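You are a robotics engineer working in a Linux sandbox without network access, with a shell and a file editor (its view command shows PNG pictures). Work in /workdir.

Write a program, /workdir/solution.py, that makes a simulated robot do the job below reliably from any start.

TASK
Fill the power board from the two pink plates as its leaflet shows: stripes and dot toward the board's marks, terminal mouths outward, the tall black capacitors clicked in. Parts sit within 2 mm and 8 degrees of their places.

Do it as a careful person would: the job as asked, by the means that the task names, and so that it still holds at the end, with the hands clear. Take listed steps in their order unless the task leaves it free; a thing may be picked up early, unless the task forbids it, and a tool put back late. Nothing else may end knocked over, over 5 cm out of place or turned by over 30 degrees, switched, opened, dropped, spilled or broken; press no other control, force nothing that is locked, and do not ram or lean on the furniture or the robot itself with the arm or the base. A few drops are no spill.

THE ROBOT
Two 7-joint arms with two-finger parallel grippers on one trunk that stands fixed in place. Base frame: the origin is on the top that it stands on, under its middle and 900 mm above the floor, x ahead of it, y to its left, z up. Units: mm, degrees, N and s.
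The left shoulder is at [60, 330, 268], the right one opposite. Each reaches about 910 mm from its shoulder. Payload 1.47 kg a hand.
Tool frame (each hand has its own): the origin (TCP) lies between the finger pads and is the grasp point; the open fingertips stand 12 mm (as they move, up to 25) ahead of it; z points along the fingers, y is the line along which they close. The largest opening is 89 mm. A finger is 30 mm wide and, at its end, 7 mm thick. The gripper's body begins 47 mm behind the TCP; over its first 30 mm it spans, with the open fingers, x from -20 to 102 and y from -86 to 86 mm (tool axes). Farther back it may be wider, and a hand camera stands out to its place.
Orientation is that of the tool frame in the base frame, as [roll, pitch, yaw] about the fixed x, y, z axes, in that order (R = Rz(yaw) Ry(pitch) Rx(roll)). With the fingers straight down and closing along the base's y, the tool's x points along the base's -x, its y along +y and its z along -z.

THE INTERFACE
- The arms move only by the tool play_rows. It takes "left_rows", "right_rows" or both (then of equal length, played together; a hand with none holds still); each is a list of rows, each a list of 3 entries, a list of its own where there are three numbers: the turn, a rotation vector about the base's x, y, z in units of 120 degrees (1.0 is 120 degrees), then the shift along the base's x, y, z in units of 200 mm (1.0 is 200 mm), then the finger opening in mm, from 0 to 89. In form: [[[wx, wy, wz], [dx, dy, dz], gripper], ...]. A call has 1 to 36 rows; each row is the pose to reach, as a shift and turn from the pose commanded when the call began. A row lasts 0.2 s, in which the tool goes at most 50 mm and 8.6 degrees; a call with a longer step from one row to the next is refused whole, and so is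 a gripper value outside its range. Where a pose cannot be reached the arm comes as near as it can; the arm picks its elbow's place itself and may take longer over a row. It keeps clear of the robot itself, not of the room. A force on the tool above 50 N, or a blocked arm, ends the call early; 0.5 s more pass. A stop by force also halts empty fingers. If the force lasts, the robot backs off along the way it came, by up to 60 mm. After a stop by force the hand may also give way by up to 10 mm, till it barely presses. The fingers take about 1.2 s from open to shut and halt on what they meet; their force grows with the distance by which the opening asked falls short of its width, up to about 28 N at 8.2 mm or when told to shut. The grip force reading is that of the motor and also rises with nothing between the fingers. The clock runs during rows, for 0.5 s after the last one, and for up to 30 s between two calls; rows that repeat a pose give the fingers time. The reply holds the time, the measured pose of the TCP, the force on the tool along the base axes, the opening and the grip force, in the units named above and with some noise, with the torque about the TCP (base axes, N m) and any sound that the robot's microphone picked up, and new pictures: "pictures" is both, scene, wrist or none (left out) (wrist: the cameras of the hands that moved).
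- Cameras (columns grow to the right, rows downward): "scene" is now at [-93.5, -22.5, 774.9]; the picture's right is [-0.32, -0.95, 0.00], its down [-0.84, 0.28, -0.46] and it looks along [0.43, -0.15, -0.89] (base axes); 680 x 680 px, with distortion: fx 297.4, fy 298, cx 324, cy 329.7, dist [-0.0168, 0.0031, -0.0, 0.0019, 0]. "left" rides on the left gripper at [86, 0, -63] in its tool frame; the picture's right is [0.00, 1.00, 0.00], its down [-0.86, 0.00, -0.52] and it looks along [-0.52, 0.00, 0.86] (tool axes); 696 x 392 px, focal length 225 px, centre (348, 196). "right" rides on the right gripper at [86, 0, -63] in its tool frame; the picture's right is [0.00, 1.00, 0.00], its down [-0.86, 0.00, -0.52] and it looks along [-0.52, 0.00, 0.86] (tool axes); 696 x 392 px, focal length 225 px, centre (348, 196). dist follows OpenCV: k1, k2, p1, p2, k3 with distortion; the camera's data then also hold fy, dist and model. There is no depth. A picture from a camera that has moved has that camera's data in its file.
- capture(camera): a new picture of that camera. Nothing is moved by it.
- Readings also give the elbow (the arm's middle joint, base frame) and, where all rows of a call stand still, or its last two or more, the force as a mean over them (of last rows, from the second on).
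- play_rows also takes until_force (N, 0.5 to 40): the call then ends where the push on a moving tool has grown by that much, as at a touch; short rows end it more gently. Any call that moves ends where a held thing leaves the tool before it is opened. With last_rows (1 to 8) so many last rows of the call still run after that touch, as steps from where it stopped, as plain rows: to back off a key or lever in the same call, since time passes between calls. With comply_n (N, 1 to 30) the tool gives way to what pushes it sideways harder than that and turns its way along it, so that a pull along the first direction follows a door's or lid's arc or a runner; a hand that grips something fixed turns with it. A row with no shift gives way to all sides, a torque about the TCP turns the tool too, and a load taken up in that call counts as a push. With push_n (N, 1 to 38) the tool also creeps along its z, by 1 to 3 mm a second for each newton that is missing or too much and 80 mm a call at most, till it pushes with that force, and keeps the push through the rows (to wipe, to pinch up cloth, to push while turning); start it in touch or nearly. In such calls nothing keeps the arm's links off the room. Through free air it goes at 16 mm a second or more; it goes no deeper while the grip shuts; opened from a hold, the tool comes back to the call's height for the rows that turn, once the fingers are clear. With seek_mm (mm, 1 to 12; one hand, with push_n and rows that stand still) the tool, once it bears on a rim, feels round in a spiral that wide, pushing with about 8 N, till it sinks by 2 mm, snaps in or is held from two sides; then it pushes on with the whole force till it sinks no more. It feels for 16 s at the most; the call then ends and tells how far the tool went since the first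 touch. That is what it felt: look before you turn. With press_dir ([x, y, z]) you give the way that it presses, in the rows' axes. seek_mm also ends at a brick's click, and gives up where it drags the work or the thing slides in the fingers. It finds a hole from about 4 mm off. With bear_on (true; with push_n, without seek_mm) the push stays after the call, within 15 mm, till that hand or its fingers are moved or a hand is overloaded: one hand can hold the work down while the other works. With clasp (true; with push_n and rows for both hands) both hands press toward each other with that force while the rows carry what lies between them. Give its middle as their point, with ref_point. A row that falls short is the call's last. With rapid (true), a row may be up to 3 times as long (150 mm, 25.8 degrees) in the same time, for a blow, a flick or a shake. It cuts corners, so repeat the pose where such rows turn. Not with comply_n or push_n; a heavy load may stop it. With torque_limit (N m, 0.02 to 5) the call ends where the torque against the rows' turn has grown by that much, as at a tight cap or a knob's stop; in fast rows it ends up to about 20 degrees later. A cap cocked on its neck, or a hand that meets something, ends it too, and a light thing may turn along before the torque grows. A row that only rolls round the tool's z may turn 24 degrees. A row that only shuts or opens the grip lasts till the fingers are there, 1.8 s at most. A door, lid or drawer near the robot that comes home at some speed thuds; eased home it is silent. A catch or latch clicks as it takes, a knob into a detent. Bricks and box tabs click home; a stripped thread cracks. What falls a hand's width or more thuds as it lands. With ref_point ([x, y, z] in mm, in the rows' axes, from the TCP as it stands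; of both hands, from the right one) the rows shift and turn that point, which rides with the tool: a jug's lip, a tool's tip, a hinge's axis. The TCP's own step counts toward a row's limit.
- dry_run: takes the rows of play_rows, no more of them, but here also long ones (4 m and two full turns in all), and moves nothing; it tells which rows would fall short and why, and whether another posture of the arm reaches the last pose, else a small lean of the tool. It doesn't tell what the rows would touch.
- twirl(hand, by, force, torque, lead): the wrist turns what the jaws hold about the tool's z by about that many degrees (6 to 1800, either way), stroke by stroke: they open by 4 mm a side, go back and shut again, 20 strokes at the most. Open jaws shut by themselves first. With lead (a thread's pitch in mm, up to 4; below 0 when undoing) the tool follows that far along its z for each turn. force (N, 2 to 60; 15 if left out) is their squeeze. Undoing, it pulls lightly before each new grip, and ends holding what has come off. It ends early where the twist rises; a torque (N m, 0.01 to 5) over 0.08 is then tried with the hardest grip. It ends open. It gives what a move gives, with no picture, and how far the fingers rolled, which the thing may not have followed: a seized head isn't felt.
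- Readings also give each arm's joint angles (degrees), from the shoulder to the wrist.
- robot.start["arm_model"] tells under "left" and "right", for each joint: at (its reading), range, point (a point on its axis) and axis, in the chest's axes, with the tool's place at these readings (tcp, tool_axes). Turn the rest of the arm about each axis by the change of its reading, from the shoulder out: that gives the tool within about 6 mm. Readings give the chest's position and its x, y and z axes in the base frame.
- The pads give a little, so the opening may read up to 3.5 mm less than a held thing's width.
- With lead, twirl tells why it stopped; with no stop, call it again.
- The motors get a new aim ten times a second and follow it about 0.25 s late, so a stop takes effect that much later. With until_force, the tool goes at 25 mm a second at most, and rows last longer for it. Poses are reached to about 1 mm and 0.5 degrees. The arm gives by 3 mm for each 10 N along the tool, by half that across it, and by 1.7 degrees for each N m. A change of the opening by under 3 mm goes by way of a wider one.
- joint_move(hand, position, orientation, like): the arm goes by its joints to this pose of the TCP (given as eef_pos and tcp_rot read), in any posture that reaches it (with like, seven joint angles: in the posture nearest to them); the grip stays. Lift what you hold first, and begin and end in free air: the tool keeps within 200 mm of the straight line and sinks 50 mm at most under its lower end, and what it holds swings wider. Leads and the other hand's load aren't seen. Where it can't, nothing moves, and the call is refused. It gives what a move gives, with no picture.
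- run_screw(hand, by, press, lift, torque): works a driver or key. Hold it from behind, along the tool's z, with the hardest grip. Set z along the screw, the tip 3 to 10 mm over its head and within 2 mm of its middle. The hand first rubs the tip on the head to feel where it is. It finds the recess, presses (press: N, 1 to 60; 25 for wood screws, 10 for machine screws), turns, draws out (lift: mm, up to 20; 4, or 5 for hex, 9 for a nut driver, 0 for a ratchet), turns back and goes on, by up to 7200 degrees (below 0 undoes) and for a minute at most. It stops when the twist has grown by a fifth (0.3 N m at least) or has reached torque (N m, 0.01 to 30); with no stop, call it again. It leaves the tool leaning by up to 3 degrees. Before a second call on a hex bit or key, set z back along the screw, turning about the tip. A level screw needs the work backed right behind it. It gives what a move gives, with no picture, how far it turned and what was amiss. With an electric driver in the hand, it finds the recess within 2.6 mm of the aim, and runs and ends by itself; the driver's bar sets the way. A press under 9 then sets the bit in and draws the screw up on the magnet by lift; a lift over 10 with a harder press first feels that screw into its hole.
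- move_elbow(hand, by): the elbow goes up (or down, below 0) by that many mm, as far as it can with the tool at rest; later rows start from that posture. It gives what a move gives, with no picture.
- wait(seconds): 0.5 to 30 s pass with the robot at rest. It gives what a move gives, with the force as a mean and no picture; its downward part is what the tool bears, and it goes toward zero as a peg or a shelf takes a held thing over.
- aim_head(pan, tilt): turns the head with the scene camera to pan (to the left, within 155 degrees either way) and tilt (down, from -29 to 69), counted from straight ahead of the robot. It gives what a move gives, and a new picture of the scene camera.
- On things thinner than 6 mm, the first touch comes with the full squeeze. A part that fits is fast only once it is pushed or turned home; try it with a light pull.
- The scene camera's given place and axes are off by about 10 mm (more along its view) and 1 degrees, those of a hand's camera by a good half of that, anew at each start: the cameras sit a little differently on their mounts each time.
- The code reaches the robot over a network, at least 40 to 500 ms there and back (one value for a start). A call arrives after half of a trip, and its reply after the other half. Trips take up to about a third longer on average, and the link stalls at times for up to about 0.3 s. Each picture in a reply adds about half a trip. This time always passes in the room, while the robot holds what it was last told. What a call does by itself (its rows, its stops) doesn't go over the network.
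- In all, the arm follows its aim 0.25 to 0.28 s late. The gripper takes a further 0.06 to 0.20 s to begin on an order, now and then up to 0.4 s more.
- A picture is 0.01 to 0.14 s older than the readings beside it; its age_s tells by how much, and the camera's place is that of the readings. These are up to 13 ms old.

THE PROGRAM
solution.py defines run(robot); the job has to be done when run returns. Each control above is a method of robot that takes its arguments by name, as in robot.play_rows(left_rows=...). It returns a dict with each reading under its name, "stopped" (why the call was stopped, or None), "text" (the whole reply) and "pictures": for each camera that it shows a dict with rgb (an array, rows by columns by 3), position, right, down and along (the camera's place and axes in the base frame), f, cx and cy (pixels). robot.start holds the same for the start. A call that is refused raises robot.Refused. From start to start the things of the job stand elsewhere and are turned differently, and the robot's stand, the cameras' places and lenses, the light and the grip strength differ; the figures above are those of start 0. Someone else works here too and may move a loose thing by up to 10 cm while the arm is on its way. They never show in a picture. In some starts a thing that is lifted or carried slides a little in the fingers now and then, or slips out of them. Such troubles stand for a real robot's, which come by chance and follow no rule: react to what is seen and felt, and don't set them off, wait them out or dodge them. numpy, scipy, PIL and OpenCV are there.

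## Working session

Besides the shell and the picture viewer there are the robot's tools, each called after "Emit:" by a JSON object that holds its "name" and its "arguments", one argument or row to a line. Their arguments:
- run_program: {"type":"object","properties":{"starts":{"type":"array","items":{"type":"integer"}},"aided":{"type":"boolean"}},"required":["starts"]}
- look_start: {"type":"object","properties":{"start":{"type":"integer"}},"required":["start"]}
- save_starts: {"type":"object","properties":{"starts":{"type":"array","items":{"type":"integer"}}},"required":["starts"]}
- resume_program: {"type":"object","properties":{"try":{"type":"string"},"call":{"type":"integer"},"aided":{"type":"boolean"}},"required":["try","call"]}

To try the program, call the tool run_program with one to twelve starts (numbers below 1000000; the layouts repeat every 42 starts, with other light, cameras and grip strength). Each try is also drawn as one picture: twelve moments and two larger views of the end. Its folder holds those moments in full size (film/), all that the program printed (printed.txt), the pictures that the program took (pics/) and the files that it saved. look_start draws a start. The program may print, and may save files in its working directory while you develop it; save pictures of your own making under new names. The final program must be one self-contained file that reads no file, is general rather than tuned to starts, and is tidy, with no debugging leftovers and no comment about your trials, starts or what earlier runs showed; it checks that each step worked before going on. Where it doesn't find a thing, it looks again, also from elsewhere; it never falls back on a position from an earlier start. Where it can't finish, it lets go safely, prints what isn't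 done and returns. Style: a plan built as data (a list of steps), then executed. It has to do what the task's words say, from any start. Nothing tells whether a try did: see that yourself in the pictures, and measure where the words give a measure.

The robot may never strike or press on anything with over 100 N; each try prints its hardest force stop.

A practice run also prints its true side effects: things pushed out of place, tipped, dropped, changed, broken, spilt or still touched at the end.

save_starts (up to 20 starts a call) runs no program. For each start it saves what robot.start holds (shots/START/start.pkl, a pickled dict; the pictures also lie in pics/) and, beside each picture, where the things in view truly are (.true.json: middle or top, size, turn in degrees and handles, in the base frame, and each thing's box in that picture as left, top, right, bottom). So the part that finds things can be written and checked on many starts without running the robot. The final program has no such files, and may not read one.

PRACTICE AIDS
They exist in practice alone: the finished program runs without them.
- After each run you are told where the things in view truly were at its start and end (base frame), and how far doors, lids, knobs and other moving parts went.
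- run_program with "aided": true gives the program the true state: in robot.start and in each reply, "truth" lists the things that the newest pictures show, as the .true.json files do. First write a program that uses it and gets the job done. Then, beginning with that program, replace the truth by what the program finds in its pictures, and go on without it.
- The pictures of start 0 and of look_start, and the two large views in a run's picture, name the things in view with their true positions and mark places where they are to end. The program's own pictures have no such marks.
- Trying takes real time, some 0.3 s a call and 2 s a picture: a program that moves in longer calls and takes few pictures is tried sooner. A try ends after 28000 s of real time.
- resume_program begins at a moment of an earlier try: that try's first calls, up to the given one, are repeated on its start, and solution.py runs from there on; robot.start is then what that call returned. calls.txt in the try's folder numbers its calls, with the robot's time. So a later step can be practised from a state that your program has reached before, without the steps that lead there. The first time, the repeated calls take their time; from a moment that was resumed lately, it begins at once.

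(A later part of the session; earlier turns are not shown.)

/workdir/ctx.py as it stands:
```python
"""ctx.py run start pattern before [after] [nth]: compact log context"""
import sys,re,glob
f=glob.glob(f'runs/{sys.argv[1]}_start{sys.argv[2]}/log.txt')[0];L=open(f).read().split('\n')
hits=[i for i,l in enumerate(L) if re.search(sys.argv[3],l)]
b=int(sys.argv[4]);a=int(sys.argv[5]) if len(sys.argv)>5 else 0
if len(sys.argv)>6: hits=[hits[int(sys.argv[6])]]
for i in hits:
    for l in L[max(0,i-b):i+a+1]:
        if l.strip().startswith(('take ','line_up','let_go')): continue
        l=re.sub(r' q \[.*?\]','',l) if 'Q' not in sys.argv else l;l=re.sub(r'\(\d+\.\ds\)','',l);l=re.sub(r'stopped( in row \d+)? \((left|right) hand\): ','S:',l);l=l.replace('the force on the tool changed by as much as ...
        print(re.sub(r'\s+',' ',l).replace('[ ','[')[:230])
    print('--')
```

```bash
cd /workdir && sed -n 113,183p runs/019_start185/log.txt | sed 's/  */ /g' | cut -c1-200; grep -n -i 'refus' runs/019_start185/calls.txt | head -5; sed -n 60,75p runs/019_start185/calls.txt | cut -c1-260
```

```text
#### set the film capacitor at (-84, -28)
 next_move (0.1s)
== film capacitor left from [321.8 18.48 12.01 0.01 0. 172.63] to [ 307.16 -148.33 19. 0. 0. -94.19] tool [322. 18. 40. 180. -0. -7.] -> [180. 0. 86.] cost 1.8
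 . r 170.3 [ 311.1 -405.8 225.2] q [ 8 20 -45 113 -159 -87 -32] F [-0.2 0.8 -0.6] g 88.7 0.0 
 . r 172.4 [ 297.2 -471.3 264.4] q [ -42 6 -9 115 -158 -82 -31] F [ 0.4 -1.3 0. ] g 88.7 0.1 
 . r 175.6 [ 209.4 -590.1 259.8] q [-147 -22 69 118 -158 -72 -26] F [-0.5 0.3 -0.5] g 88.7 0.1 
 . l 177.7 [299.9 500.2 280. ] q [-40 -37 4 141 2 76 52] F [-0.5 0. 0.7] g 19.2 0.0 
 . l 181.1 [410.2 275.6 196.4] q [-30 -26 40 142 11 59 42] F [0.6 1. 0. ] g 19.2 0.0 
 . l 183.7 [290.6 18.9 103.1] q [-22 -14 76 143 21 42 30] F [ 0.2 -0.4 0.7] g 19.2 0.0 
 . l 185.9 [322.2 18.8 100.7] q [-41 -9 91 140 14 41 32] F [ 0.9 -0.9 -1.2] g 19.2 0.0 
 VIEW 22 
 fit_part film capacitor share 1.00 moved [ 0.75 -0.01 0. 0. -0. -0.02] (0.0s)
 find_from_above True colour 0.93 (0.5s)
 . l 189.8 [321.3 19.3 51.5] q [-64 -17 116 141 28 35 22] F [-0.7 -0.3 0.1] g 19.2 0.0 
 . l 191.3 [321. 18.2 39.5] q [-67 -20 120 140 32 34 20] F [-0.8 -0.4 0.1] g 19.2 0.1 
 . l 193.2 [321.1 18.3 39.6] q [-67 -19 120 141 31 34 20] F [ 0. -0.3 -0.7] g 10.7 28.2 
 VIEW 23 
 fit_part film capacitor share 0.94 moved [-0.29 0.78 0. 0. 0.01 0.9 ] (0.0s)
 measure_held [ 0.2 0.49 -0.65 -0.11 0.11 -0.8 ] (0.0s)
 . l 195.4 [320.8 19.9 50.2] q [-64 -17 116 141 28 35 22] F [-0.5 0.6 0.4] g 10.7 27.7 
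 . l 196.7 [320.4 19.8 72.8] q [-57 -12 108 141 20 37 28] F [ 0. 1.2 -0.2] g 10.7 28.0 
 VIEW 24 
 fit_part film capacitor share 0.99 moved [-0.03 -0.01 0. 0.02 0.15 0.09] (0.0s)
 measure_held [ 0.17 0.48 -0.65 -0.13 0.26 -0.9 ] (0.0s)
!! call NoWay the left arm refused (it found no way there; nothing moved)
!! call NoWay the left arm refused (it found no way there; nothing moved)
!! call NoWay the left arm refused (it found no way there; nothing moved)
!! call NoWay the left arm refused (it found no way there; nothing moved)
!! travel NoWay the left arm has no free way
 . l 201.1 [320.1 20.3 72.7] q [-55 -14 106 141 22 37 27] F [-0.1 -0.2 0.5] g 10.7 28.1 
 . l 202.6 [320.3 19.7 84.3] q [-50 -11 101 141 18 39 29] F [-0.6 0. -0.2] g 10.7 27.8 
 . l 203.7 [319.6 19.9 87.1] q [-48 -11 99 141 17 39 30] F [1.3 0. 0. ] g 10.7 28.5 
!! call NoWay the left arm refused (it found no way there; nothing moved)
!! call NoWay the left arm refused (it found no way there; nothing moved)
 . l 206.5 [320.5 19.1 72.4] q [-12 8 62 141 -13 36 51] F [ 0.2 -0.3 0.4] g 10.7 27.8 
 VIEW 25 
 fit_part film capacitor share 0.97 moved [-0.01 -0.01 0. 0.01 0.06 -0.05] (0.0s)
 measure_held [ 0.15 0.46 -0.65 -0.14 0.31 -0.84] (0.0s)
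 . l 208.9 [321.3 19.3 50.5] q [ -8 14 56 141 -21 33 57] F [0. 0.6 0. ] g 10.7 27.8 
 VIEW 26 
 fit_part film capacitor share 0.95 moved [ 0.05 0.01 0. 0.02 0.01 -0.05] (0.0s)
 measure_held [ 0.1 0.47 -0.65 -0.16 0.32 -0.79] (0.0s)
 . l 210.7 [319.9 19.5 47.6] q [ -7 14 56 141 -22 33 58] F [-0.1 0.3 -0.7] g 10.7 27.9 
 . l 213.5 [321. 19.2 39.6] q [ -6 16 53 141 -24 32 60] F [ 0.2 -1.3 0. ] g 10.7 27.9 stopped in row 9 (left hand): the force on the tool changed by as much as was asked; the commanded pose now lies o
 push_in True height 0.01 (0.0s)
 . l 215.0 [320.8 20.3 39.7] q [ -6 16 53 141 -24 32 59] F [1. 0.6 0.2] g 18.6 0.1 
 . l 216.5 [321.1 19.8 49.1] q [ -8 14 56 141 -21 33 57] F [ 0.5 -0.4 -0.4] g 18.6 0.1 
 . l 218.2 [321. 18.5 98.2] q [-15 1 65 140 -1 40 43] F [-0.1 0.3 0.6] g 18.6 0.1 
 . l 220.3 [321.3 18.6 97.8] q [-15 1 65 140 -1 40 43] F [0.5 0. 0.6] g 87.8 0.0 
!! travel NoWay the left arm has no free way
 . l 222.6 [317. 25.9 87.3] q [-14 1 64 142 -1 37 -9] F [ 0.2 -0.2 -0.9] g 87.8 0.0 
 VIEW 27 
 . l 226.6 [316.8 11.1 87.5] q [ 30 2 21 140 -1 37 112] F [0.1 0.4 1.1] g 87.8 0.1 
 VIEW 28 
 . l 232.1 [325.7 25.1 87. ] q [ 24 2 24 141 -1 37 -80] F [-0.6 0. 1. ] g 87.8 0.1 
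 VIEW 29 
 recognise film capacitor 3 [321. 19. 12.] q 1.59 (array([320.9, 19.1, 21.7]), 'up', array([-0.01, -0.01, 1. ]), np.False_) [([321.0, 19.0, 18.0], 0)]
 . l 239.4 [312.7 32.3 102.3] q [ -29 2 79 138 -4 47 -128] F [ 0.2 -0.5 -0.4] g 87.8 0.0 
 . l 241.1 [326. 11.7 87.1] q [ -32 23 82 138 -34 44 -155] F [ 0.2 -0.1 -0.5] g 87.8 0.1 
 VIEW 30 
 . l 246.1 [308.3 24.1 90.2] q [-18 2 69 140 -4 42 -4] F [-0.1 -0.3 -0.6] g 87.8 0.0 
 . l 248.3 [312.8 18.6 87.4] q [-13 2 63 142 -3 37 53] F [-0.3 0. -0.1] g 87.8 0.0 
 VIEW 31 
 . l 253.4 [304.2 18.8 93.6] q [ -12 -13 70 151 -1 26 -121] F [ 0.4 0.1 -0.1] g 87.8 0.1 
 VIEW 32 
 recognise film capacitor 6 [321. 19. 12.] q 1.57 (array([321. , 19.1, 21.6]), 'up', array([0. , 0.02, 1. ]), np.True_) [([321.0, 19.0, 18.0], 0)]
 part film capacitor [320.99 19.12 12.02 171.8 ] 0.83 inf
 examine film capacitor True (13.1s)
 let_go place None off [0. 0. 0. 0. 0. 0.] (13.1s)
 give_up done (13.3s)
 . l 263.1 [304.2 18.8 93.6] q [ -12 -13 70 151 -1 26 -121] F [ 0. -0.1 0.3] g 87.8 0.1 
60 153.6 s joint_move
61 156.2 s joint_move
62 158.1 s joint_move
63 161.3 s joint_move
64 164.7 s joint_move
65 165.1 s capture
66 167.3 s joint_move
67 167.7 s capture
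68 170.3 s joint_move
69 172.4 s joint_move
70 175.6 s joint_move
71 177.7 s play_rows
72 181.1 s joint_move
73 183.7 s joint_move
74 185.9 s joint_move
75 186.3 s capture
```

```bash
cd /workdir && cat > refs.py <<'E'
import sys,re,glob
for f in sorted(glob.glob(f'runs/{sys.argv[1]}_start*/log.txt')):
    L=[re.sub(r'\s+',' ',l).replace('[ ','[').strip() for l in open(f)];last=head=None;prev=False;n=0
    for i,l in enumerate(L):
        if l.startswith('=='): head=re.sub(r' from .*? to ',' to ',l)[3:130]
        if l.startswith('####'): head=l
        if 'call NoWay' in l: n+=1
        elif l.startswith('.'):
            if n: print(f[14:17],n,'x',last[2:].split(' F')[0],'g',last.split(' g ')[1][:4],'=>',l[2:].split(' F')[0].split(' ',2)[2],'|',head[:5],head[head.find('tool'):] if 'tool' in head else '')
            n=0;last=l
E
python refs.py 019
```

```text
170 2 x r 1321.3 [584.9 126.2 290.9] q [-12 62 86 112 -146 85 87] g 38.3 => [584.7 126.4 290.8] q [-11 59 84 112 -144 83 89] | mains tool [229. 201. 27. 179. -64. 1.] -> [180. 25. -1.] cost 18.3
170 1 x l 1546.9 [269.5 221.1 52.7] q [63 -51 -110 170 2 37 -127] g 30.1 => [279.3 221.6 56. ] q [64 -52 -109 169 3 37 -125] | mains tool [249. 221. 26. 179. -65. -89.] -> [180. 25. -1.] cost 16.3
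170 1 x l 1549.0 [279.3 221.6 56. ] q [64 -52 -109 169 3 37 -125] g 30.1 => [279. 221.8 70.7] q [60 -52 -104 170 4 40 -124] | mains tool [249. 221. 26. 179. -65. -89.] -> [180. 25. -1.] cost 16.3
170 1 x l 1836.9 [299.6 500.4 279.9] q [-40 -37 4 141 2 76 52] g 88.5 => [296.6 -421.4 185.8] q [-40 3 -4 130 -158 -66 -29] | ####  
170 1 x r 1880.8 [289.9 -341.9 133.8] q [-61 -11 55 141 -172 -48 71] g 35.1 => [258.6 -343.6 115.2] q [-93 -28 79 144 -155 -54 94] | outpu tool [171. -340. 31. 180. 20. -0.] -> [180. 20. -0.] cost 2
170 1 x r 1882.7 [258.6 -343.6 115.2] q [-93 -28 79 144 -155 -54 94] g 35.1 => [274.3 -343.5 117.9] q [-98 -30 83 142 -152 -56 92] | outpu tool [171. -340. 31. 180. 20. -0.] -> [180. 20. -0.] cost 2
170 2 x r 1883.9 [274.3 -343.5 117.9] q [-98 -30 83 142 -152 -56 92] g 35.1 => [274.3 -343.6 117.9] q [-99 -32 82 142 -150 -57 89] | outpu tool [171. -340. 31. 180. 20. -0.] -> [180. 20. -0.] cost 2
170 3 x l 1994.5 [241.4 -320.1 99.9] q [67 53 11 59 -4 72 -68] g 88.5 => [244.4 -304.3 110.8] q [50 60 48 59 -39 81 -44] | ####  
170 1 x l 1997.4 [244.4 -304.3 110.8] q [50 60 48 59 -39 81 -44] g 88.5 => [289.7 -317. 101. ] q [66 59 12 48 -10 78 -133] | ####  
170 3 x l 2000.3 [289.7 -317. 101. ] q [66 59 12 48 -10 78 -133] g 88.5 => [237.9 -304.3 100.9] q [55 61 41 54 -34 84 -131] | ####  
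170 1 x l 2002.2 [237.9 -304.3 100.9] q [55 61 41 54 -34 84 -131] g 88.5 => [238. -304.4 100.8] q [56 61 41 54 -34 84 -131] | outpu tool [169. -340. 34. 180. 15. -0.] -> [180. 15. -0.] cost 23
170 2 x l 2039.0 [234.9 -328.4 110.6] q [62 64 24 41 -11 84 21] g 35.8 => [230.7 -336.8 101.6] q [72 66 -1 35 14 86 54] | outpu tool [169. -340. 34. 180. 15. -0.] -> [180. 15. -0.] cost 23
170 1 x l 2040.8 [230.7 -336.8 101.6] q [72 66 -1 35 14 86 54] g 35.8 => [188.8 -324.6 136.5] q [58 64 42 43 -21 89 82] | outpu tool [169. -340. 34. 180. 15. -0.] -> [180. 15. -0.] cost 23
171 1 x l 812.9 [233.7 177.5 186.4] q [93 4 24 172 119 -68 -4] g 37.5 => [233.9 177.5 186.2] q [93 4 24 172 118 -68 -4] | mains tool [209. 200. 26. 179. -65. 1.] -> [-180. 25. 9.] cost 18.2
172 3 x r 612.9 [290.1 -120.8 96.4] q [-36 -45 74 150 -127 -34 -1] g 18.8 => [290.2 -120.7 96.4] q [-36 -45 74 149 -127 -34 -1] | bridg tool [120. -121. 32. -180. 25. -180.] -> [-180. -65. -135.] cost 21.4
172 4 x r 622.4 [290.2 -120.7 96.4] q [-36 -45 74 149 -127 -34 -1] g 18.8 => [290.2 -120.7 96.4] q [-36 -45 74 149 -127 -34 -1] | bridg tool [120. -121. 32. -180. 25. -180.] -> [-180. -65. -135.] cost 21.4
172 1 x l 1022.4 [234.7 -165.6 94.6] q [66 20 5 114 -2 46 72] g 37.6 => [221.1 -173. 109.5] q [61 24 20 107 -30 59 -24] | mains tool [224. -183. 50. -180. 25. -161.] -> [180. -65. -10.] cost 18.3
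172 3 x l 1026.0 [221.1 -173. 109.5] q [61 24 20 107 -30 59 -24] g 37.6 => [221.2 -172.9 109.4] q [61 24 20 107 -30 59 -24] | mains tool [224. -183. 50. -180. 25. -161.] -> [180. -65. -10.] cost 18.3
172 2 x l 1350.4 [223.1 144.5 63.8] q [84 -6 -27 153 -16 58 14] g 30.0 => [211.6 277.3 99.3] q [39 12 22 148 -29 91 -80] | mains tool [181. 82. 43. -180. 15. 166.] -> [-180. -61. 90.] cost 15.0
172 2 x l 1354.9 [211.6 277.3 99.3] q [39 12 22 148 -29 91 -80] g 30.0 => [211.6 277.4 99.3] q [39 12 22 148 -29 91 -80] | mains tool [181. 82. 43. -180. 15. 166.] -> [-180. -61. 90.] cost 15.0
172 3 x l 1550.5 [235.1 82.8 80.7] q [54 -23 8 172 -75 23 -63] g 30.0 => [271.7 204.5 64. ] q [8 -12 50 161 -31 52 101] | mains tool [180. 82. 43. -180. 35. 166.] -> [-180. -41. 90.] cost 16.0
172 1 x l 1676.0 [228. 261.4 64.3] q [42 -41 -103 172 3 52 -136] g 30.2 => [227.7 261.3 67.1] q [41 -41 -101 172 3 52 -135] | mains tool [230. 262. 26. 180. -66. -89.] -> [180. 25. -10.] cost 15.9
172 1 x l 1680.3 [227.7 261.3 67.1] q [41 -41 -101 172 3 52 -135] g 30.2 => [259.5 261.7 69.6] q [50 -44 -103 168 6 49 -132] | mains tool [230. 262. 26. 180. -66. -89.] -> [180. 25. -10.] cost 15.9
172 2 x l 1685.2 [259.5 261.7 69.6] q [50 -44 -103 168 6 49 -132] g 30.2 => [259.1 261.4 69.7] q [49 -45 -103 168 5 49 -131] | mains tool [230. 262. 26. 180. -66. -89.] -> [180. 25. -10.] cost 15.9
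172 1 x l 1843.1 [353.9 391.7 273.9] q [-132 52 126 133 -18 86 -113] g 37.9 => [226.9 398.9 115.1] q [-91 16 72 140 -11 91 -122] | mains tool [229. 261. 27. -180. -65. -89.] -> [180. 25. -14.] cost 16.1
172 4 x l 1863.3 [229.9 262.9 89.2] q [31 -47 -94 173 -2 57 -127] g 30.1 => [229.9 262.8 89.2] q [31 -47 -94 173 -2 57 -127] | mains tool [229. 261. 27. -180. -65. -89.] -> [180. 25. -14.] cost 16.1
172 1 x l 2021.3 [287.8 201.3 90.4] q [47 -37 -35 174 -8 34 -116] g 30.1 => [175.3 81. 67.5] q [91 -25 -20 172 -61 34 -69] | mains tool [230. 261. 27. 177. -65. -86.] -> [-180. 25. 166.] cost 18.4
172 1 x l 2102.4 [223.3 251.7 57.6] q [-97 28 78 158 6 63 -104] g 14.2 => [226.6 344.9 58.8] q [-62 7 39 150 10 73 -109] | mains tool [196. 73. 43. 180. 10. -104.] -> [180. -66. -90.] cost 10.
172 1 x r 2396.5 [371.6 -325.5 120.1] q [-29 5 12 134 -154 -42 -72] g 16.0 => [319.6 -290.4 90.7] q [32 8 -40 138 -157 -44 -76] | filte tool [352. -518. 42. -180. 0. 173.] -> [-180. 0. -100.] cost 2.1
173 3 x l 501.2 [351.1 195.5 56.9] q [157 -41 -104 168 66 -70 154] g 11.0 => [331.7 181.5 97.8] q [121 -46 -67 167 88 -53 66] | film  tool [352. 195. 33. -180. 36. -179.] -> [-180. -41. -90.] cost 1
173 1 x l 517.1 [331.7 181.5 97.8] q [121 -46 -67 167 88 -53 66] g 11.0 => [332. 181.7 97.8] q [120 -44 -66 167 88 -51 67] | film  tool [352. 195. 33. -180. 36. -179.] -> [-180. -41. -90.] cost 1
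173 2 x l 522.6 [402.5 264.3 180.9] q [51 2 5 169 80 -60 111] g 11.0 => [338.8 295.8 102.9] q [126 -7 -73 163 108 -45 110] | film  tool [352. 195. 33. -180. 36. -179.] -> [-180. -41. -90.] cost 1
173 1 x r 822.9 [212.2 -476.6 92.1] q [-127 -27 74 150 -150 -45 101] g 88.9 => [212. -476.4 107. ] q [-124 -30 69 149 -149 -48 100] | ####  
173 1 x l 1034.7 [462.1 215.8 247.7] q [-23 -43 52 159 -109 22 -104] g 18.5 => [348.1 195.6 90.5] q [53 -23 -14 176 -120 42 148] | film  tool [348. 195. 30. -180. -55. 1.] -> [-180. 21. 90.] cost 17.2
173 1 x l 2059.5 [299.9 500.1 280.5] q [-32 -37 -3 141 -2 76 56] g 88.3 => [180.7 -433.3 92.1] q [-131 -54 85 149 -142 -63 -82] | ####  
173 1 x l 2417.7 [100. -99.7 62.1] q [27 29 42 124 26 55 -71] g 14.3 => [202.9 -84.9 101.3] q [64 0 2 147 72 26 -21] | mains tool [156. -141. 31. 179. -55. -180.] -> [180. 35. 85.] cost 14.3
173 3 x l 2420.4 [202.9 -84.9 101.3] q [64 0 2 147 72 26 -21] g 14.3 => [202.7 -85.2 101.1] q [64 0 2 147 72 26 -21] | mains tool [156. -141. 31. 179. -55. -180.] -> [180. 35. 85.] cost 14.3
185 4 x l 196.7 [320.4 19.8 72.8] q [-57 -12 108 141 20 37 28] g 10.7 => [320.1 20.3 72.7] q [-55 -14 106 141 22 37 27] | film  tool [322. 18. 40. 180. -0. -7.] -> [180. 0. 86.] cost 1.8
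185 2 x l 203.7 [319.6 19.9 87.1] q [-48 -11 99 141 17 39 30] g 10.7 => [320.5 19.1 72.4] q [-12 8 62 141 -13 36 51] | film  tool [322. 18. 40. 180. -0. -7.] -> [180. 0. 86.] cost 1.8
185 3 x l 1274.7 [290. 59.2 107.8] q [6 -32 61 168 -8 11 -110] g 29.9 => [258.4 58.5 67.9] q [29 -12 34 164 -72 23 -56] | mains tool [153. -141. 29. 178. -55. -178.] -> [-180. 35. 174.] cost 14.8
185 1 x l 1364.1 [256.5 164.9 64.2] q [-11 2 44 146 8 63 -16] g 14.1 => [170.3 139.4 54. ] q [-15 26 44 141 14 74 -156] | mains tool [281. 64. 43. 180. 15. 83.] -> [180. -61. -180.] cost 9.7
185 2 x l 1459.6 [176.6 139.4 52.3] q [-37 41 63 142 -3 71 -138] g 13.8 => [259.6 21.8 73.8] q [-32 26 77 140 -4 48 8] | mains tool [176. 139. 28. -180. -60. 180.] -> [180. 30. 86.] cost 10.9
185 1 x l 1508.2 [142.8 135.4 116.7] q [39 -47 25 171 28 62 -50] g 88.4 => [149.4 146.4 75.3] q [83 -46 -28 179 -28 48 22] | mains tool [176. 139. 28. -180. -60. 180.] -> [180. 30. 86.] cost 10.9
185 1 x l 1639.8 [142.9 134.9 116.9] q [39 -48 24 171 28 62 -50] g 88.4 => [148.9 145.1 75.5] q [83 -46 -28 179 -27 47 22] | ####  
185 1 x l 1710.1 [177.3 138.7 52. ] q [-37 42 63 142 -3 71 -139] g 14.2 => [255.9 18.8 72.7] q [-31 26 76 140 -2 47 6] | mains tool [176. 138. 28. -179. -60. 179.] -> [180. 30. 86.] cost 10.9
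185 1 x l 2477.1 [368.4 -317.4 115. ] q [72 50 -2 66 -24 56 -103] g 42.6 => [398.7 -51.3 244.3] q [52 4 3 112 -20 61 -50] | snap- tool [397. -483. 51. 180. -0. 177.] -> [180. 0. 86.] cost 1.9
189 1 x r 422.6 [290.1 -189. 77.1] q [-4 3 12 146 -148 -34 55] g 20.1 => [295.7 -61.2 111.4] q [-38 -1 71 140 -146 -26 53] | outpu tool [204. -451. 40. -180. -4. 35.] -> [-180. -5. 180.] cost 7.1
189 3 x r 427.3 [295.7 -61.2 111.4] q [-38 -1 71 140 -146 -26 53] g 20.1 => [295.7 -61.1 111.4] q [-38 -1 71 140 -146 -26 53] | outpu tool [204. -451. 40. -180. -4. 35.] -> [-180. -5. 180.] cost 7.1
189 1 x r 595.5 [246.7 -95.3 72.1] q [31 12 6 134 -161 -38 -120] g 20.1 => [258. 61.3 70.6] q [36 19 13 124 -144 -23 -51] | outpu tool [204. -450. 41. -179. 4. -146.] -> [-180. 5. 0.] cost 7.0
189 3 x r 598.4 [258. 61.3 70.6] q [36 19 13 124 -144 -23 -51] g 20.1 => [258.1 61.3 70.5] q [36 19 13 124 -144 -23 -52] | outpu tool [204. -450. 41. -179. 4. -146.] -> [-180. 5. 0.] cost 7.0
189 1 x r 760.2 [289.7 -130.7 100.7] q [-7 -39 42 172 -96 -13 94] g 20.0 => [276.5 -55.9 92. ] q [-32 -51 77 150 -109 -34 116] | outpu tool [206. -450. 39. -180. 1. 35.] -> [-180. 0. 45.] cost 7.9
189 1 x r 762.4 [276.5 -55.9 92. ] q [-32 -51 77 150 -109 -34 116] g 20.0 => [276.5 -55.8 91.6] q [-32 -51 77 150 -109 -34 116] | outpu tool [206. -450. 39. -180. 1. 35.] -> [-180. 0. 45.] cost 7.9
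189 4 x r 899.9 [283.5 -14.5 72.5] q [28 21 16 120 -163 -36 -35] g 19.9 => [283.6 -14.8 72.6] q [28 21 16 120 -163 -36 -35] | outpu tool [209. -448. 41. -180. 6. 34.] -> [-180. 5. -45.] cost 7.4
```

```bash
cd /workdir && python ctx.py 019 171 'passed its limit.*{|^    \. .*passed its limit' 9 6 0 Q | cut -c1-200; grep -n 'passed its limit' runs/016_start*/log.txt | grep ' \. ' | cut -c1-200 | sed 's/  */ /g' | head; grep -n 'find_table\|find_leaflet' runs/019_start171/log.txt | tail -2
```

```text
 recognise mains terminal 6 [350. 200. 0.] q 1.50 (array([350. , 200. , 7.1]), 'up', array([0.01, 1. , -0.01]), np.False_) [([353.0, 200.0, 7.0], 90)]
 examine mains terminal True 
 next_move 
== mains terminal right from [359.04 200.03 7.2 90.48 -0.32 -89.71] to [234.04 28.55 11.99 -0. 0. -81.05] tool [328. 200. 26. 179. -65. 1.] -> [-180. 25. 9.] cost 18.3
 . l 2567.4 [299.6 500.5 280.4] q [-33 -37 -2 141 -1 76 56] F [0.7 0.7 0.7] g 88.4 0.1 
 . r 2569.0 [210.1 -589.8 259.8] q [-147 -22 69 118 -159 -72 -26] F [-0.2 -0.2 0.9] g 38.6 0.1 
 . r 2571.7 [290. -589.8 262.7] q [-158 -29 86 108 -150 -76 -21] F [0.4 -0.1 0.4] g 38.6 0.1 
 . r 2573.6 [580.3 -485.5 318.4] q [-112 1 85 110 -148 -24 8] F [-0.3 0.2 0. ] g 38.6 0.1 
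 . r 2575.3 [706.1 -262.2 405.9] q [-77 28 90 112 -152 21 38] F [-5.2 0.9 1.6] g 39.4 0.4 S:the force on the tool passed its limit at 50 N (the readings are from after the stop) 
!! travel Trouble the right arm was stopped on its way (S:the force on the tool passed its limit at 50 N (the readings are from after the stop) 
 give_up done 
 . r 2576.7 [705.1 -263.3 406.7] q [-78 30 91 112 -151 22 36] F [-3.6 -1.3 0.5] g 42.1 0.2 
#### take stock after a trouble
 . r 2578.2 [706.4 -262.8 406.1] q [-77 30 91 112 -151 22 36] F [0.7 0.1 -0.4] g 88.5 0.1 
 . r 2579.5 [708.4 -251.8 396.6] q [-74 29 88 110 -151 19 36] F [0.2 0.3 -0.4] g 88.5 0.0 S:the force on the tool passed its limit at 50 N (the readings are from after the stop) 
--
runs/016_start147/log.txt:72: . l 102.6 [325.2 -59.9 104.4] q [ 42 19 9 113 10 62 -138] F [ 1.3 -2.6 0.5] g 89.0 0.1 stopped (left hand): the force on the tool passed its limit at 65 N 
40:  find_table [ -47.  -579.5    0. ] (0.0s)
41:  find_leaflet [ 440.  -299.5    0.     0.     0.     3. ] (0.0s)
```

```bash
cd /workdir && grep -n '^==' runs/019_start171/log.txt | sed 's/  */ /g' | cut -c1-200 | tail -16; grep -n 'recognise\|examine' runs/019_start171/log.txt | sed 's/  */ /g; s/array//g; s/np\.//g' | cut -c1-200 | tail -22
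```

```text
172:== film capacitor left from [284.65 2.05 11.98 -0. 0. 9.31] to [ 277.72 -166.24 18.85 0. 0. -97.11] tool [ 285. 2. 40. -180. -0. -171.] -> [180. 0. 83.] cost 2.1
212:== bridge rectifier left from [330.17 9.27 11.99 -0.01 -0. 8.99] to [ 313.69 -168.46 18.9 0. 0. -97.08] tool [330. 9. 39. 180. -0. 9.] -> [-180. 0. -97.] cost 1.9
256:== mains terminal left from [234.04 28.55 11.99 -0. 0. -81.05] to [ 244.1 -131.28 18.89 0. 0. -96.71] tool [234. 29. 40. 180. 0. -81.] -> [-180. 0. -97.] cost 1.0
563:== mains terminal left from [ 153.46 -105.42 7.19 89.97 0.23 86.66] to [239.08 200. 6.81 89.99 0.06 -90. ] tool [ 164. -106. 28. -180. 0. 177.] -> [-180. 0. 0.] cost 6.1
617:== mains terminal left from [239.19 199.78 7.18 89.69 -0.44 -89.97] to [234.04 28.55 11.99 -0. 0. -81.05] tool [209. 200. 26. 179. -65. 1.] -> [-180. 25. 9.] cost 18.2
794:== mains terminal right from [239.32 199.72 7.24 89.49 -0.35 -89.97] to [234.04 28.55 11.99 -0. 0. -81.05] tool [208. 200. 27. 179. -64. 1.] -> [-180. 25. 9.] cost 18.5
965:== mains terminal left from [239.29 199.78 7.21 89.58 -0.3 -89.74] to [ 230. 190.92 6.82 89.9 -0.07 -180. ] tool [228. 200. 28. 180. 0. 0.] -> [180. 0. -90.] cost 8.1
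1016:== mains terminal left from [230.28 190.19 7.21 90.29 0.02 179.4 ] to [234.04 28.55 11.99 -0. 0. -81.05] tool [ 231. 221. 26. -180. -65. -91.] -> [-180. 25. 9.] cost 17.2
1226:== mains terminal left from [230.58 190.15 7.3 90.3 -0.57 179.35] to [230. 190.93 6.86 90.07 -0.14 180. ] tool [ 231. 201. 28. -179. 0. 89.] -> [-180. 0. 90.] cost 7.5
1277:== mains terminal left from [ 230.18 190.57 7.17 90.39 -0.06 -179.91] to [230. 190.93 6.83 90.09 -0.01 180. ] tool [ 230. 200. 29. -180. -5. 90.] -> [-180. -5. 90.] cost 7.8
1328:== mains terminal left from [ 229.79 191.19 7.46 90.69 -0.38 -179.85] to [230. 190.93 6.88 90.17 -0.09 180. ] tool [ 230. 201. 29. -180. -4. 90.] -> [-180. -5. 90.] cost 7.9
1379:== mains terminal left from [ 230.15 190.84 7.38 90.5 -0.06 -179.53] to [230. 190.93 6.84 90.12 -0.01 180. ] tool [ 230. 200. 29. -180. -4. 90.] -> [-180. -5. 90.] cost 7.8
1430:== mains terminal left from [230.13 191.2 7.3 90.48 -0.16 179.37] to [230. 190.93 6.85 90.12 -0.04 180. ] tool [230. 202. 28. 180. -0. -91.] -> [180. -0. -90.] cost 7.6
1471:== mains terminal left from [229.51 190.63 7.48 90.8 0.49 179.62] to [ 244.62 -131.87 19.22 0. 0. -96.64] tool [ 230. 222. 26. -179. -66. -91.] -> [180. 25. -7.] cost 16.8
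1694:== mains terminal left from [230.09 190.58 7.42 90.61 -0.34 178.75] to [359.07 200. 6.87 90.15 -0.08 -90. ] tool [ 230. 202. 28. -180. 1. 89.] -> [-180. 0. -180.] cost 6.9
1750:== mains terminal right from [359.04 200.03 7.2 90.48 -0.32 -89.71] to [234.04 28.55 11.99 -0. 0. -81.05] tool [328. 200. 26. 179. -65. 1.] -> [-180. 25. 9.] cost 18.3
1529: examine mains terminal True (25.5s)
1592: recognise mains terminal 3 [230. 199. 0.] q 1.42 (([230.3, 199.6, 7.3]), 'up', ([ 0., 1., -0.]), False_) [([230.0, 197.0, 7.0], 90)]
1602: recognise mains terminal 6 [230. 200. 0.] q 1.43 (([230.3, 199.6, 7.3]), 'up', ([ 0.01, 1. , -0.01]), False_) [([230.0, 197.0, 7.0], 90)]
1603: examine mains terminal True (16.4s)
1620: recognise output terminal 3 [ 171. -433. 12.] q 1.51 (([ 170.6, -433. , 21. ]), 'up', ([-0.01, 0.01, -1. ]), False_) [([171.0, -433.0, 18.0], 0)]
1623: recognise output terminal 3 [ 171. -433. 12.] q 1.51 (([ 170.6, -432.9, 21. ]), 'up', ([-0.01, 0.01, -1. ]), False_) [([171.0, -433.0, 18.0], 0)]
1624: examine output terminal True (10.1s)
1641: recognise output terminal 3 [ 171. -433. 12.] q 0.60 (([ 170.6, -432.9, 20.8]), 'up', ([-0. , 0.01, -1. ]), False_) [([171.0, -433.0, 18.0], 0)]
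1644: recognise output terminal 3 [ 171. -433. 12.] q 0.61 (([ 170.6, -432.9, 20.8]), 'up', ([-0. , 0.01, -1. ]), False_) [([171.0, -433.0, 18.0], 0)]
1645: examine output terminal False (10.7s)
1654: recognise output terminal 3 [ 182. -480. 12.] q 1.24 (([ 182.3, -479.4, 21.3]), 'up', ([-0., -0., -1.]), False_) [([182.0, -479.0, 18.0], 0)]
1661: recognise output terminal 6 [ 182. -479. 12.] q 1.30 (([ 182.2, -479.5, 21.1]), 'up', ([ 0.02, -0. , -1. ]), False_) [([182.0, -479.0, 18.0], 0)]
1662: examine output terminal True (17.4s)
1671: recognise output relay 3 [ 235. -499. 12.] q 1.55 (([ 234.5, -499.5, 22.3]), 'up', ([-0., -0., -1.]), True_) [([234.0, -500.0, 19.0], 0)]
1672: examine output relay True (4.9s)
1680: recognise output relay 3 [ 235. -499. 12.] q 0.00 None [([234.0, -500.0, 19.0], 0)]
1681: examine output relay False (1.5s)
1689: recognise output relay 3 [ 218. -431. 12.] q 1.42 (([ 217.8, -431.4, 22.2]), 'up', ([ 0.01, 0. , -1. ]), True_) [([218.0, -432.0, 19.0], 0)]
1690: examine output relay True (5.2s)
1732: recognise mains terminal 3 [350. 200. 0.] q 1.51 (([350. , 200. , 7.3]), 'up', ([ 0. , 1. , -0.01]), False_) [([353.0, 200.0, 7.0], 90)]
1746: recognise mains terminal 6 [350. 200. 0.] q 1.50 (([350. , 200. , 7.1]), 'up', ([ 0.01, 1. , -0.01]), False_) [([353.0, 200.0, 7.0], 90)]
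1747: examine mains terminal True (17.8s)
```

```bash
cd /workdir && cat src/f_look.py src/f_search.py
```

```text
# ---------------------------------------------------------------- recognising parts by their colours

BODY, RIM, OUTLINE = range(3)
ZONES = np.tile([BODY, BODY, RIM, OUTLINE], 80)


def portrait(kind, eye, step):
    """A part as seen from `eye` in its frame: points, their colours, and their zones: body, outline or a rim round it."""
    reach = length(np.ptp(kind.ranges, axis=1)) / 2 + 5
    axes = np.linalg.svd((eye - kind.middle)[None])[2][::-1]
    rays = grid(reach, reach, step) @ axes + kind.middle - eye
    entries = np.array([solid.entry(eye, rays) for solid in kind.solids])
    depth, shown = entries.min(axis=0), entries.argmin(axis=0)
    gap, (rows, cols) = distance_transform_edt(np.isinf(depth), step, return_indices=True)
    zones = np.select([gap == 0, gap <= 1.2], [BODY, OUTLINE], RIM)
    colours = np.array([colour_index(solid.colour) for solid in kind.solids])[shown[rows, cols]]
    colours[zones == OUTLINE] = EDGE
    return (eye + rays * depth[rows, cols][..., None])[gap < 4], colours[gap < 4], zones[gap < 4]


@lru_cache(maxsize=None)
def sketch(kind, direction):
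    """The points and colours of a portrait, cut down to random ones in the order of ZONES."""
    points, colours, zones = portrait(kind, np.array(direction) / length(direction) * 170 + Z * 15, 1.0)
    chosen, random = np.zeros(len(ZONES), int), np.random.default_rng(0)
    for zone in (BODY, RIM, OUTLINE):
        chosen[ZONES == zone] = np.resize(random.permutation(np.flatnonzero(zones == zone)), np.sum(ZONES == zone))
    return points[chosen], colours[chosen]


def likeness(views, kind, rotation, places, count):
    """For each place, how much the pictures look as if the part were there, up to 1."""
    total, seen = np.zeros((2, len(places), 3))
    zones = np.eye(3, dtype=np.float32)[ZONES[:count]]
    for view in views:
        toward = (view.pose[0] - places) @ rotation - Z * 15
        directions = np.round(3 * toward / np.linalg.norm(toward, axis=1, keepdims=True))
        _, firsts, groups = np.unique(directions @ (1, 8, 64), return_index=True, return_inverse=True)
        for group, first in enumerate(firsts):
            points, colours = (array[:count] for array in sketch(kind, tuple(directions[first])))
            fits, free = view.colour_at(places[groups == group, None] + points @ rotation.T, colours)
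            total[groups == group] += fits @ zones
            seen[groups == group] += free @ zones
    weights = (0.35, -0.15, 0.65) if kind.solids[0].colour in ("grey", "mirror") else (0.75, -0.5, 0.25)
    return (total / np.maximum(seen, 0.4 * len(views) * zones.sum(axis=0))) @ weights


def shown_area(views, part, others):
    """The area in mm2, summed over the pictures, in which the part shows its own colours; and that in plain view."""
    matching = plain = 0.0
    for view in views:
        points, colours, zones = portrait(part.kind, to_local(part.pose, view.pose[0]), 0.5)
        points, colours = to_world(part.pose, points[zones == BODY]), colours[zones == BODY]
        fits, free = view.colour_at(points, colours)
        free = free * ~covered(view, points, others)
        matching, plain = matching + fits @ free / 4, plain + free.sum() / 4
    return matching, plain


def evidence_for(views, part, share, others):
    """How much the pictures speak for a part's pose, by its colours and by the share of its edges that they bear out."""
    matching, plain = shown_area(views, part, others)
    edges = sum(len(edge_samples(view, part.solids, part.pose, others)) for view in views)
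    return 0.7 * (matching - plain / 2) + 1.5 * (share - 0.5) * edges


def is_shown(views, part, share, others):
    """Whether a part's colours and the share of its edges that the pictures bear out say that it is there."""
    matching, plain = shown_area(views, part, others)
    return share > 0.4 and share + matching / max(plain, 1) > 0.97


def best_pose(views, kind, rotations, places, count):
    scores = np.array([likeness(views, kind, rotation, places, count) for rotation in rotations])
    turn, place = np.unravel_index(scores.argmax(), scores.shape)
    return (places[place], rotations[turn]), scores.max()


def find_parts(views, places, wanted):
    """The parts of the wanted kinds that stand on any of the places."""
    guesses = []
    for kind in set(wanted):
        scores = np.max([likeness(views, kind, rot_z(yaw), places, 72) for yaw in range(0, 180, 30)], axis=0)
        for _ in range(wanted.count(kind) + 1):
            if scores.max() < 0.35:
                break
            spot = places[scores.argmax()]
            scores[np.linalg.norm(places - spot, axis=1) < 18] = 0
            pose, score = best_pose(views, kind, [rot_z(yaw) for yaw in range(0, 360, 15)],
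                                    spot + grid(3, 3, 1).reshape(-1, 3), 320)
            guesses.append((score, Part(kind, pose)))
    parts = []
    for score, part in sorted(guesses, key=lambda guess: -guess[0]):
        apart = all(length(part.pose[0] - other.pose[0]) > 24 for other in parts)
        if score > 0.5 and apart and sum(other.kind is part.kind for other in parts) < wanted.count(part.kind):
            parts.append(part)
    return parts


def spun_to_mark(views, part):
    """A round part's pose, turned about its axis to where its mark shows best."""
    points, tone = part.kind.pointer
    turns = np.arange(0, 360, 2)
    spun = np.array([to_world(turned(part.pose, turn), points) for turn in turns])
    light = sum(np.log(view.sample(view.project(spun)).mean(axis=2).clip(5)).mean(axis=1) for view in views)
    return turned(part.pose, turns[np.argmax(tone * light)])


def measure_standing(views, part, others):
    """Measure a standing part and tell its way round by its marks.

    Gives the share of its edges that the pictures bear out, and by how much evidence that way round fits best.
    """
    def best_fit(starts):
        fits = [fit_part(views, Part(part.kind, start), STANDING, others) for start in starts]
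        return max(fits, key=lambda fit: fit[1])

    pose, share = best_fit([part.pose])
    if share < 0.65:
        pose, share = best_fit(compose(part.pose, flat_pose(0, v, 0, turn))
                               for turn, v in product((0, -12, 12, 180, 168, 192), (0, -3, 3)))
    if part.kind.round:
        pose = spun_to_mark(views, Part(part.kind, pose))
    ways = []
    for turn in (0,) if part.kind.two_way else (0, 90, 180, 270) if part.kind is BRIDGE else (0, 180):
        way, share = best_fit(compose(pose, flat_pose(u, 0, 0, turn)) for u in (0, -4.5, 4.5))
        ways.append((evidence_for(views, Part(part.kind, way), share, others), way, share))
    ways.sort(key=lambda item: -item[0])
    evidence, part.pose, share = ways[0]
    return share, evidence - ways[1][0] if len(ways) > 1 else np.inf


def outline_of(points, level):
    """The pose of the least level rectangle round the points, with x along its long side, and its half sides."""
    middle, sides, yaw = cv2.minAreaRect(points[:, :2].astype(np.float32))
    return flat_pose(*middle, level, yaw + 90 * (sides[0] < sides[1])), np.array([max(sides), min(sides)]) / 2


def patches(view, mask, level, least):
    """The poses of the patches of the bench that a picture's mask marks, larger than `least` mm2, largest first."""
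    points = grid(210, 500, 4) + (240, -170, level)
    pixels = view.project(points).astype(np.float32)
    marked = cv2.remap(mask.astype(np.uint8), pixels[..., 0], pixels[..., 1], cv2.INTER_NEAREST)
    marked = cv2.morphologyEx(cv2.morphologyEx(marked, cv2.MORPH_OPEN, np.ones((2, 2))), cv2.MORPH_CLOSE, np.ones((5, 5)))
    count, labels = cv2.connectedComponents(marked)
    found = sorted((points[labels == label] for label in range(1, count)), key=len, reverse=True)
    return [outline_of(patch, level)[0] for patch in found if len(patch) * 16 > least]


def plate_outline(views, middle):
    """The pose and half sides of the top of the pink plate that lies round `middle`."""
    points = grid(160, 160, 1.5) + middle
    fits, free = sum((np.array(view.colour_at(points, 0)) for view in views), np.zeros((2, *points.shape[:2])))
    pink = cv2.morphologyEx((fits > 0.7 * np.maximum(free, 1)).astype(np.uint8), cv2.MORPH_OPEN, np.ones((3, 3)))
    count, labels = cv2.connectedComponents(cv2.morphologyEx(pink, cv2.MORPH_CLOSE, np.ones((13, 13))))
    if count < 2:
        raise Trouble("a pink plate is not where it was seen")
    return outline_of(points[labels == 1 + np.bincount(labels.ravel())[1:].argmax()], middle[2])


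def border(view, trait, lines, reach):
    """The level line along which, over `reach`, a picture's trait rises most; a line is (x, y, yaw of the rise)."""
    lines = np.array(lines, float)
    across = np.c_[arc(1, lines[:, 2]), np.zeros(len(lines))][:, None]
    points = lines[:, None] * (1, 1, 0) + np.linspace(*reach, 80)[:, None] * np.cross(Z, across)
    before, after = (cv2.remap(trait, view.project(points + side * across).astype(np.float32), None, cv2.INTER_LINEAR,
                               borderValue=np.nan) for side in (-3, 3))
    score = np.sort(np.nan_to_num(after - before), axis=1)[:, 20:68].mean(axis=1)
    return lines[score >= score.max() - 0.15 * abs(score.max())].mean(axis=0)


def find_table(view):
    """The pose of the white table's near right corner."""
    blue = view.balanced[2]
    x = border(view, blue, [(x, 0, 0) for x in range(-160, 30)], (-240, -70))[0]
    y = border(view, blue, [(0, y, 90) for y in range(-680, -470)], (-430, -100))[1]
    return flat_pose(x, y, 0, 0)


def find_leaflet(view, table):
    """The pose of the middle of the leaflet's foot, where the table's white turns to cream."""
    red, green, blue = view.balanced
    cream = np.where(blue > 0.4 * np.median(blue), (red + green) / (2 * blue), np.nan).clip(0.9, 1.15)
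    lines = [(*to_world(table, (x, 280, 0))[:2], yaw) for x, yaw in product(range(465, 590, 2), range(-12, 13))]
    x, y, yaw = border(view, cream.astype(np.float32), lines, (-180, 180))
    return flat_pose(x, y, 0, yaw)


# ---------------------------------------------------------------- finding a part that has fallen

LOOSE = np.array([3, 3, 3, 6, 6, 6])


def without(view, parts):
    """A copy of a view in which the pixels that known parts account for count as hidden."""
    masks = np.zeros(view.colours[:-1].shape, np.uint8)
    for part in parts:
        for solid in part.solids if to_local(view.pose, part.middle)[2] > 50 else ():
            outline = cv2.convexHull(np.round(view.project(to_world(part.pose, solid.corners))).astype(np.int32))
            cv2.fillConvexPoly(masks[colour_index(solid.colour)], outline, 1)
            cv2.polylines(masks[colour_index(solid.colour)], [outline], True, 1, 3)
    rest = copy(view)
    rest.colours = view.colours * (1 - (masks * view.colours[:-1]).max(axis=0))
    return rest


def resting_likeness(views, kind, spots, turn_step, count):
    """The ways in which a part can rest over the origin, and the likeness of each on each of the spots."""
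    ups = rest_ups(kind) + [Z] * (len(kind.pins) == 2)
    rests = [rest_pose(kind, up, 0 * Z, yaw) for up, yaw in product(ups, range(0, 360, turn_step))]
    return rests, np.array([likeness(views, kind, rotation, spots + place, count) for place, rotation in rests])


def what_is_new(view, earlier, moves, parts):
    """A copy of a view with colours only where it differs from an earlier one and no known part accounts for that.

    `moves` are pairs of a block that may have been moved since, and its pose at that time.
    """
    points = view.on_level(np.dstack(np.indices(view.rgb.shape[:2])[::-1]), PLATE_HEIGHT)
    for block, then in moves:
        on_it = block.distance(points) < 6
        points[on_it] = to_world(then, to_local(block.pose, points[on_it]))
    now, before = (np.log(cv2.blur(rgb, (2, 2)).clip(0) + 20) for rgb in (view.rgb, earlier.sample(earlier.project(points))))
    now -= np.median(now - before, axis=(0, 1))
    change = np.min([np.abs(now - np.roll(before, shift, (0, 1))).max(axis=2)
                     for shift in product((-1, 0, 1), repeat=2)], axis=0)
    new = without(view, parts)
    new.colours *= np.clip(change / 0.08 - 1, 0, 1)
    new.colours[colour_index("white")], new.colours[-1] = 0, view.colours[-1]
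    return new


def likely_spots(view, kind, spots):
    """The spots at which the picture may show the part, the likeliest first."""
    own = view.colours[[colour_index(solid.colour) for solid in kind.solids]].max(axis=0)
    pixels = view.project(spots + Z * 10).astype(np.float32)
    promise = cv2.remap(cv2.blur(own, (9, 9)), pixels[None], None, cv2.INTER_LINEAR)[0]
    spots = spots[np.argsort(-promise)[:min(1500, np.sum(promise > 0.1))]]
    scores = resting_likeness([view], kind, spots, 45, 72)[1].max(axis=0) if len(spots) else np.zeros(1)
    while scores.max() > 0.2:
        spot = spots[scores.argmax()]
        yield scores.max(), spot
        scores[np.linalg.norm(spots - spot, axis=1) < 30] = 0


def about_middle(kind, pose, rotation):
    """The pose with another orientation and the same middle."""
    return to_world(pose, kind.middle) - rotation @ kind.middle, rotation


def polish(views, kind, pose):
    """Tilt and shift a rough pose till its colours fit best; gives the pose and its likeness."""
    random = np.random.default_rng(0)
    for turn, shift in ((14, 2.5), (10, 2), (6, 1.2), (4, 0.8)):
        shifts = np.array(list(product((0, -shift, shift), repeat=3)))
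        tries = [pose] + [about_middle(kind, pose, rot_vec(random.normal(0, turn, 3)) @ pose[1]) for _ in range(14)]
        scores = np.array([likeness(views, kind, rotation, place + shifts, 200) for place, rotation in tries])
        best, move = np.unravel_index(scores.argmax(), scores.shape)
        pose = shifted(tries[best], shifts[move])
    return pose, scores.max()


def pin_evidence(views, part, others):
    """How clearly thin lines show in the pictures where the part has its pins."""
    total = 0.0
    for view, tip in product(views, part.kind.tips):
        points = tip + np.linspace(0.6, 4.6, 6)[:, None] * Z
        eye = to_local(part.pose, view.pose[0])
        behind = np.min([solid.entry(eye, points - eye) for solid in part.solids], axis=0) < 1
        points = to_world(part.pose, points)
        shown = ~behind & ~covered(view, points, others) & view.inside(view.project(points), 6)
        if shown.sum() > 2:
            across = np.cross(part.pose[1][:, 2], points[0] - view.pose[0])
            lines = points[shown] + np.arange(-2.4, 2.5, 0.4)[:, None, None] * across / length(across)
            light = np.log(view.sample(view.project(lines)).clip(0) + 20)
            left, middle, right = light[:-8], light[4:-4], light[8:]
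            ridge = np.abs(middle - (left + right) / 2) - np.abs(left - right) / 2
            total += min(ridge.mean(axis=(1, 2)).max(), 0.25) - 0.05
    return total


def same_outline(kind):
    """The turns about a part's middle that leave its outline about as it is."""
    sides = np.ptp(kind.ranges, axis=1)
    return [turn for turn in Rotation.create_group("O").as_matrix()
            if np.abs(np.abs(turn) @ sides - sides).max() < 4.9 + 3 * (kind is TRANSFORMER)
            and not (kind.round and abs(turn[1, 1] - 1) > 0.1) and not (kind.two_way and turn[1, 1] + turn[1, 0] < -0.1)]


def judge(views, kind, pose, others):
    """Fit a pose by the part's edges; gives the evidence for it, the pose, and the share of the edges borne out."""
    pose, share = fit_part(views, Part(kind, pose), LOOSE, others, searches=(6, 4, 2.5, 1.5, 1.5))
    part = Part(kind, spun_to_mark(views, Part(kind, pose)) if kind.round else pose)
    return evidence_for(views, part, share, others) + 200 * pin_evidence(views, part, others), part.pose, share


def is_alike(kind, first, second):
    return any(angle_between(first[1] @ rot_z(turn), second[1]) < 25 for turn in ((0, 180) if kind.two_way else (0,)))


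def recognise(views, kind, spot, others):
    """The part that best explains what lies or stands about `spot`, in any attitude, and how well: 1 or more is good."""
    views = [without(view, others) for view in views]
    spots = (spot + grid(15, 15, 3)[..., None, :] + np.array([-5, 2, 10, 18])[:, None] * Z).reshape(-1, 3)
    rests, scores = resting_likeness(views, kind, spots, 20, 60)
    if scores.max() < 0.3:
        return None, 0.0
    rough, turns = [], same_outline(kind)
    for index in np.argsort(-scores.max(axis=1)):
        pose = shifted(rests[index], spots[scores[index].argmax()])
        if len(rough) < 6 and all(length(pose[0] - other[0]) > 45 or angle_between(pose[1], other[1]) > 35 for other in rough):
            rough.append(pose)
    fits = [judge(views, kind, polish(views, kind, pose)[0], others) for pose in rough]
    for _ in range(2):
        best = max(fits, key=lambda fit: fit[0])[1]
        starts = [about_middle(kind, best, best[1] @ turn) for turn in turns]
        starts += [shifted(best, side * axis) for axis, side in product(best[1].T, (-4.5, 4.5))]
        fits += [judge(views, kind, start, others) for start in starts]
    evidence, pose, share = max(fits, key=lambda fit: fit[0])
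    rival = max([fit[0] for fit in fits if not is_alike(kind, fit[1], pose)], default=0)
    quality = min(likeness(views, kind, pose[1], pose[0][None], 320)[0] / 0.55, share / 0.58, evidence / len(views) / 100)
    return Part(kind, pose, sure=evidence - rival > 100), quality
```

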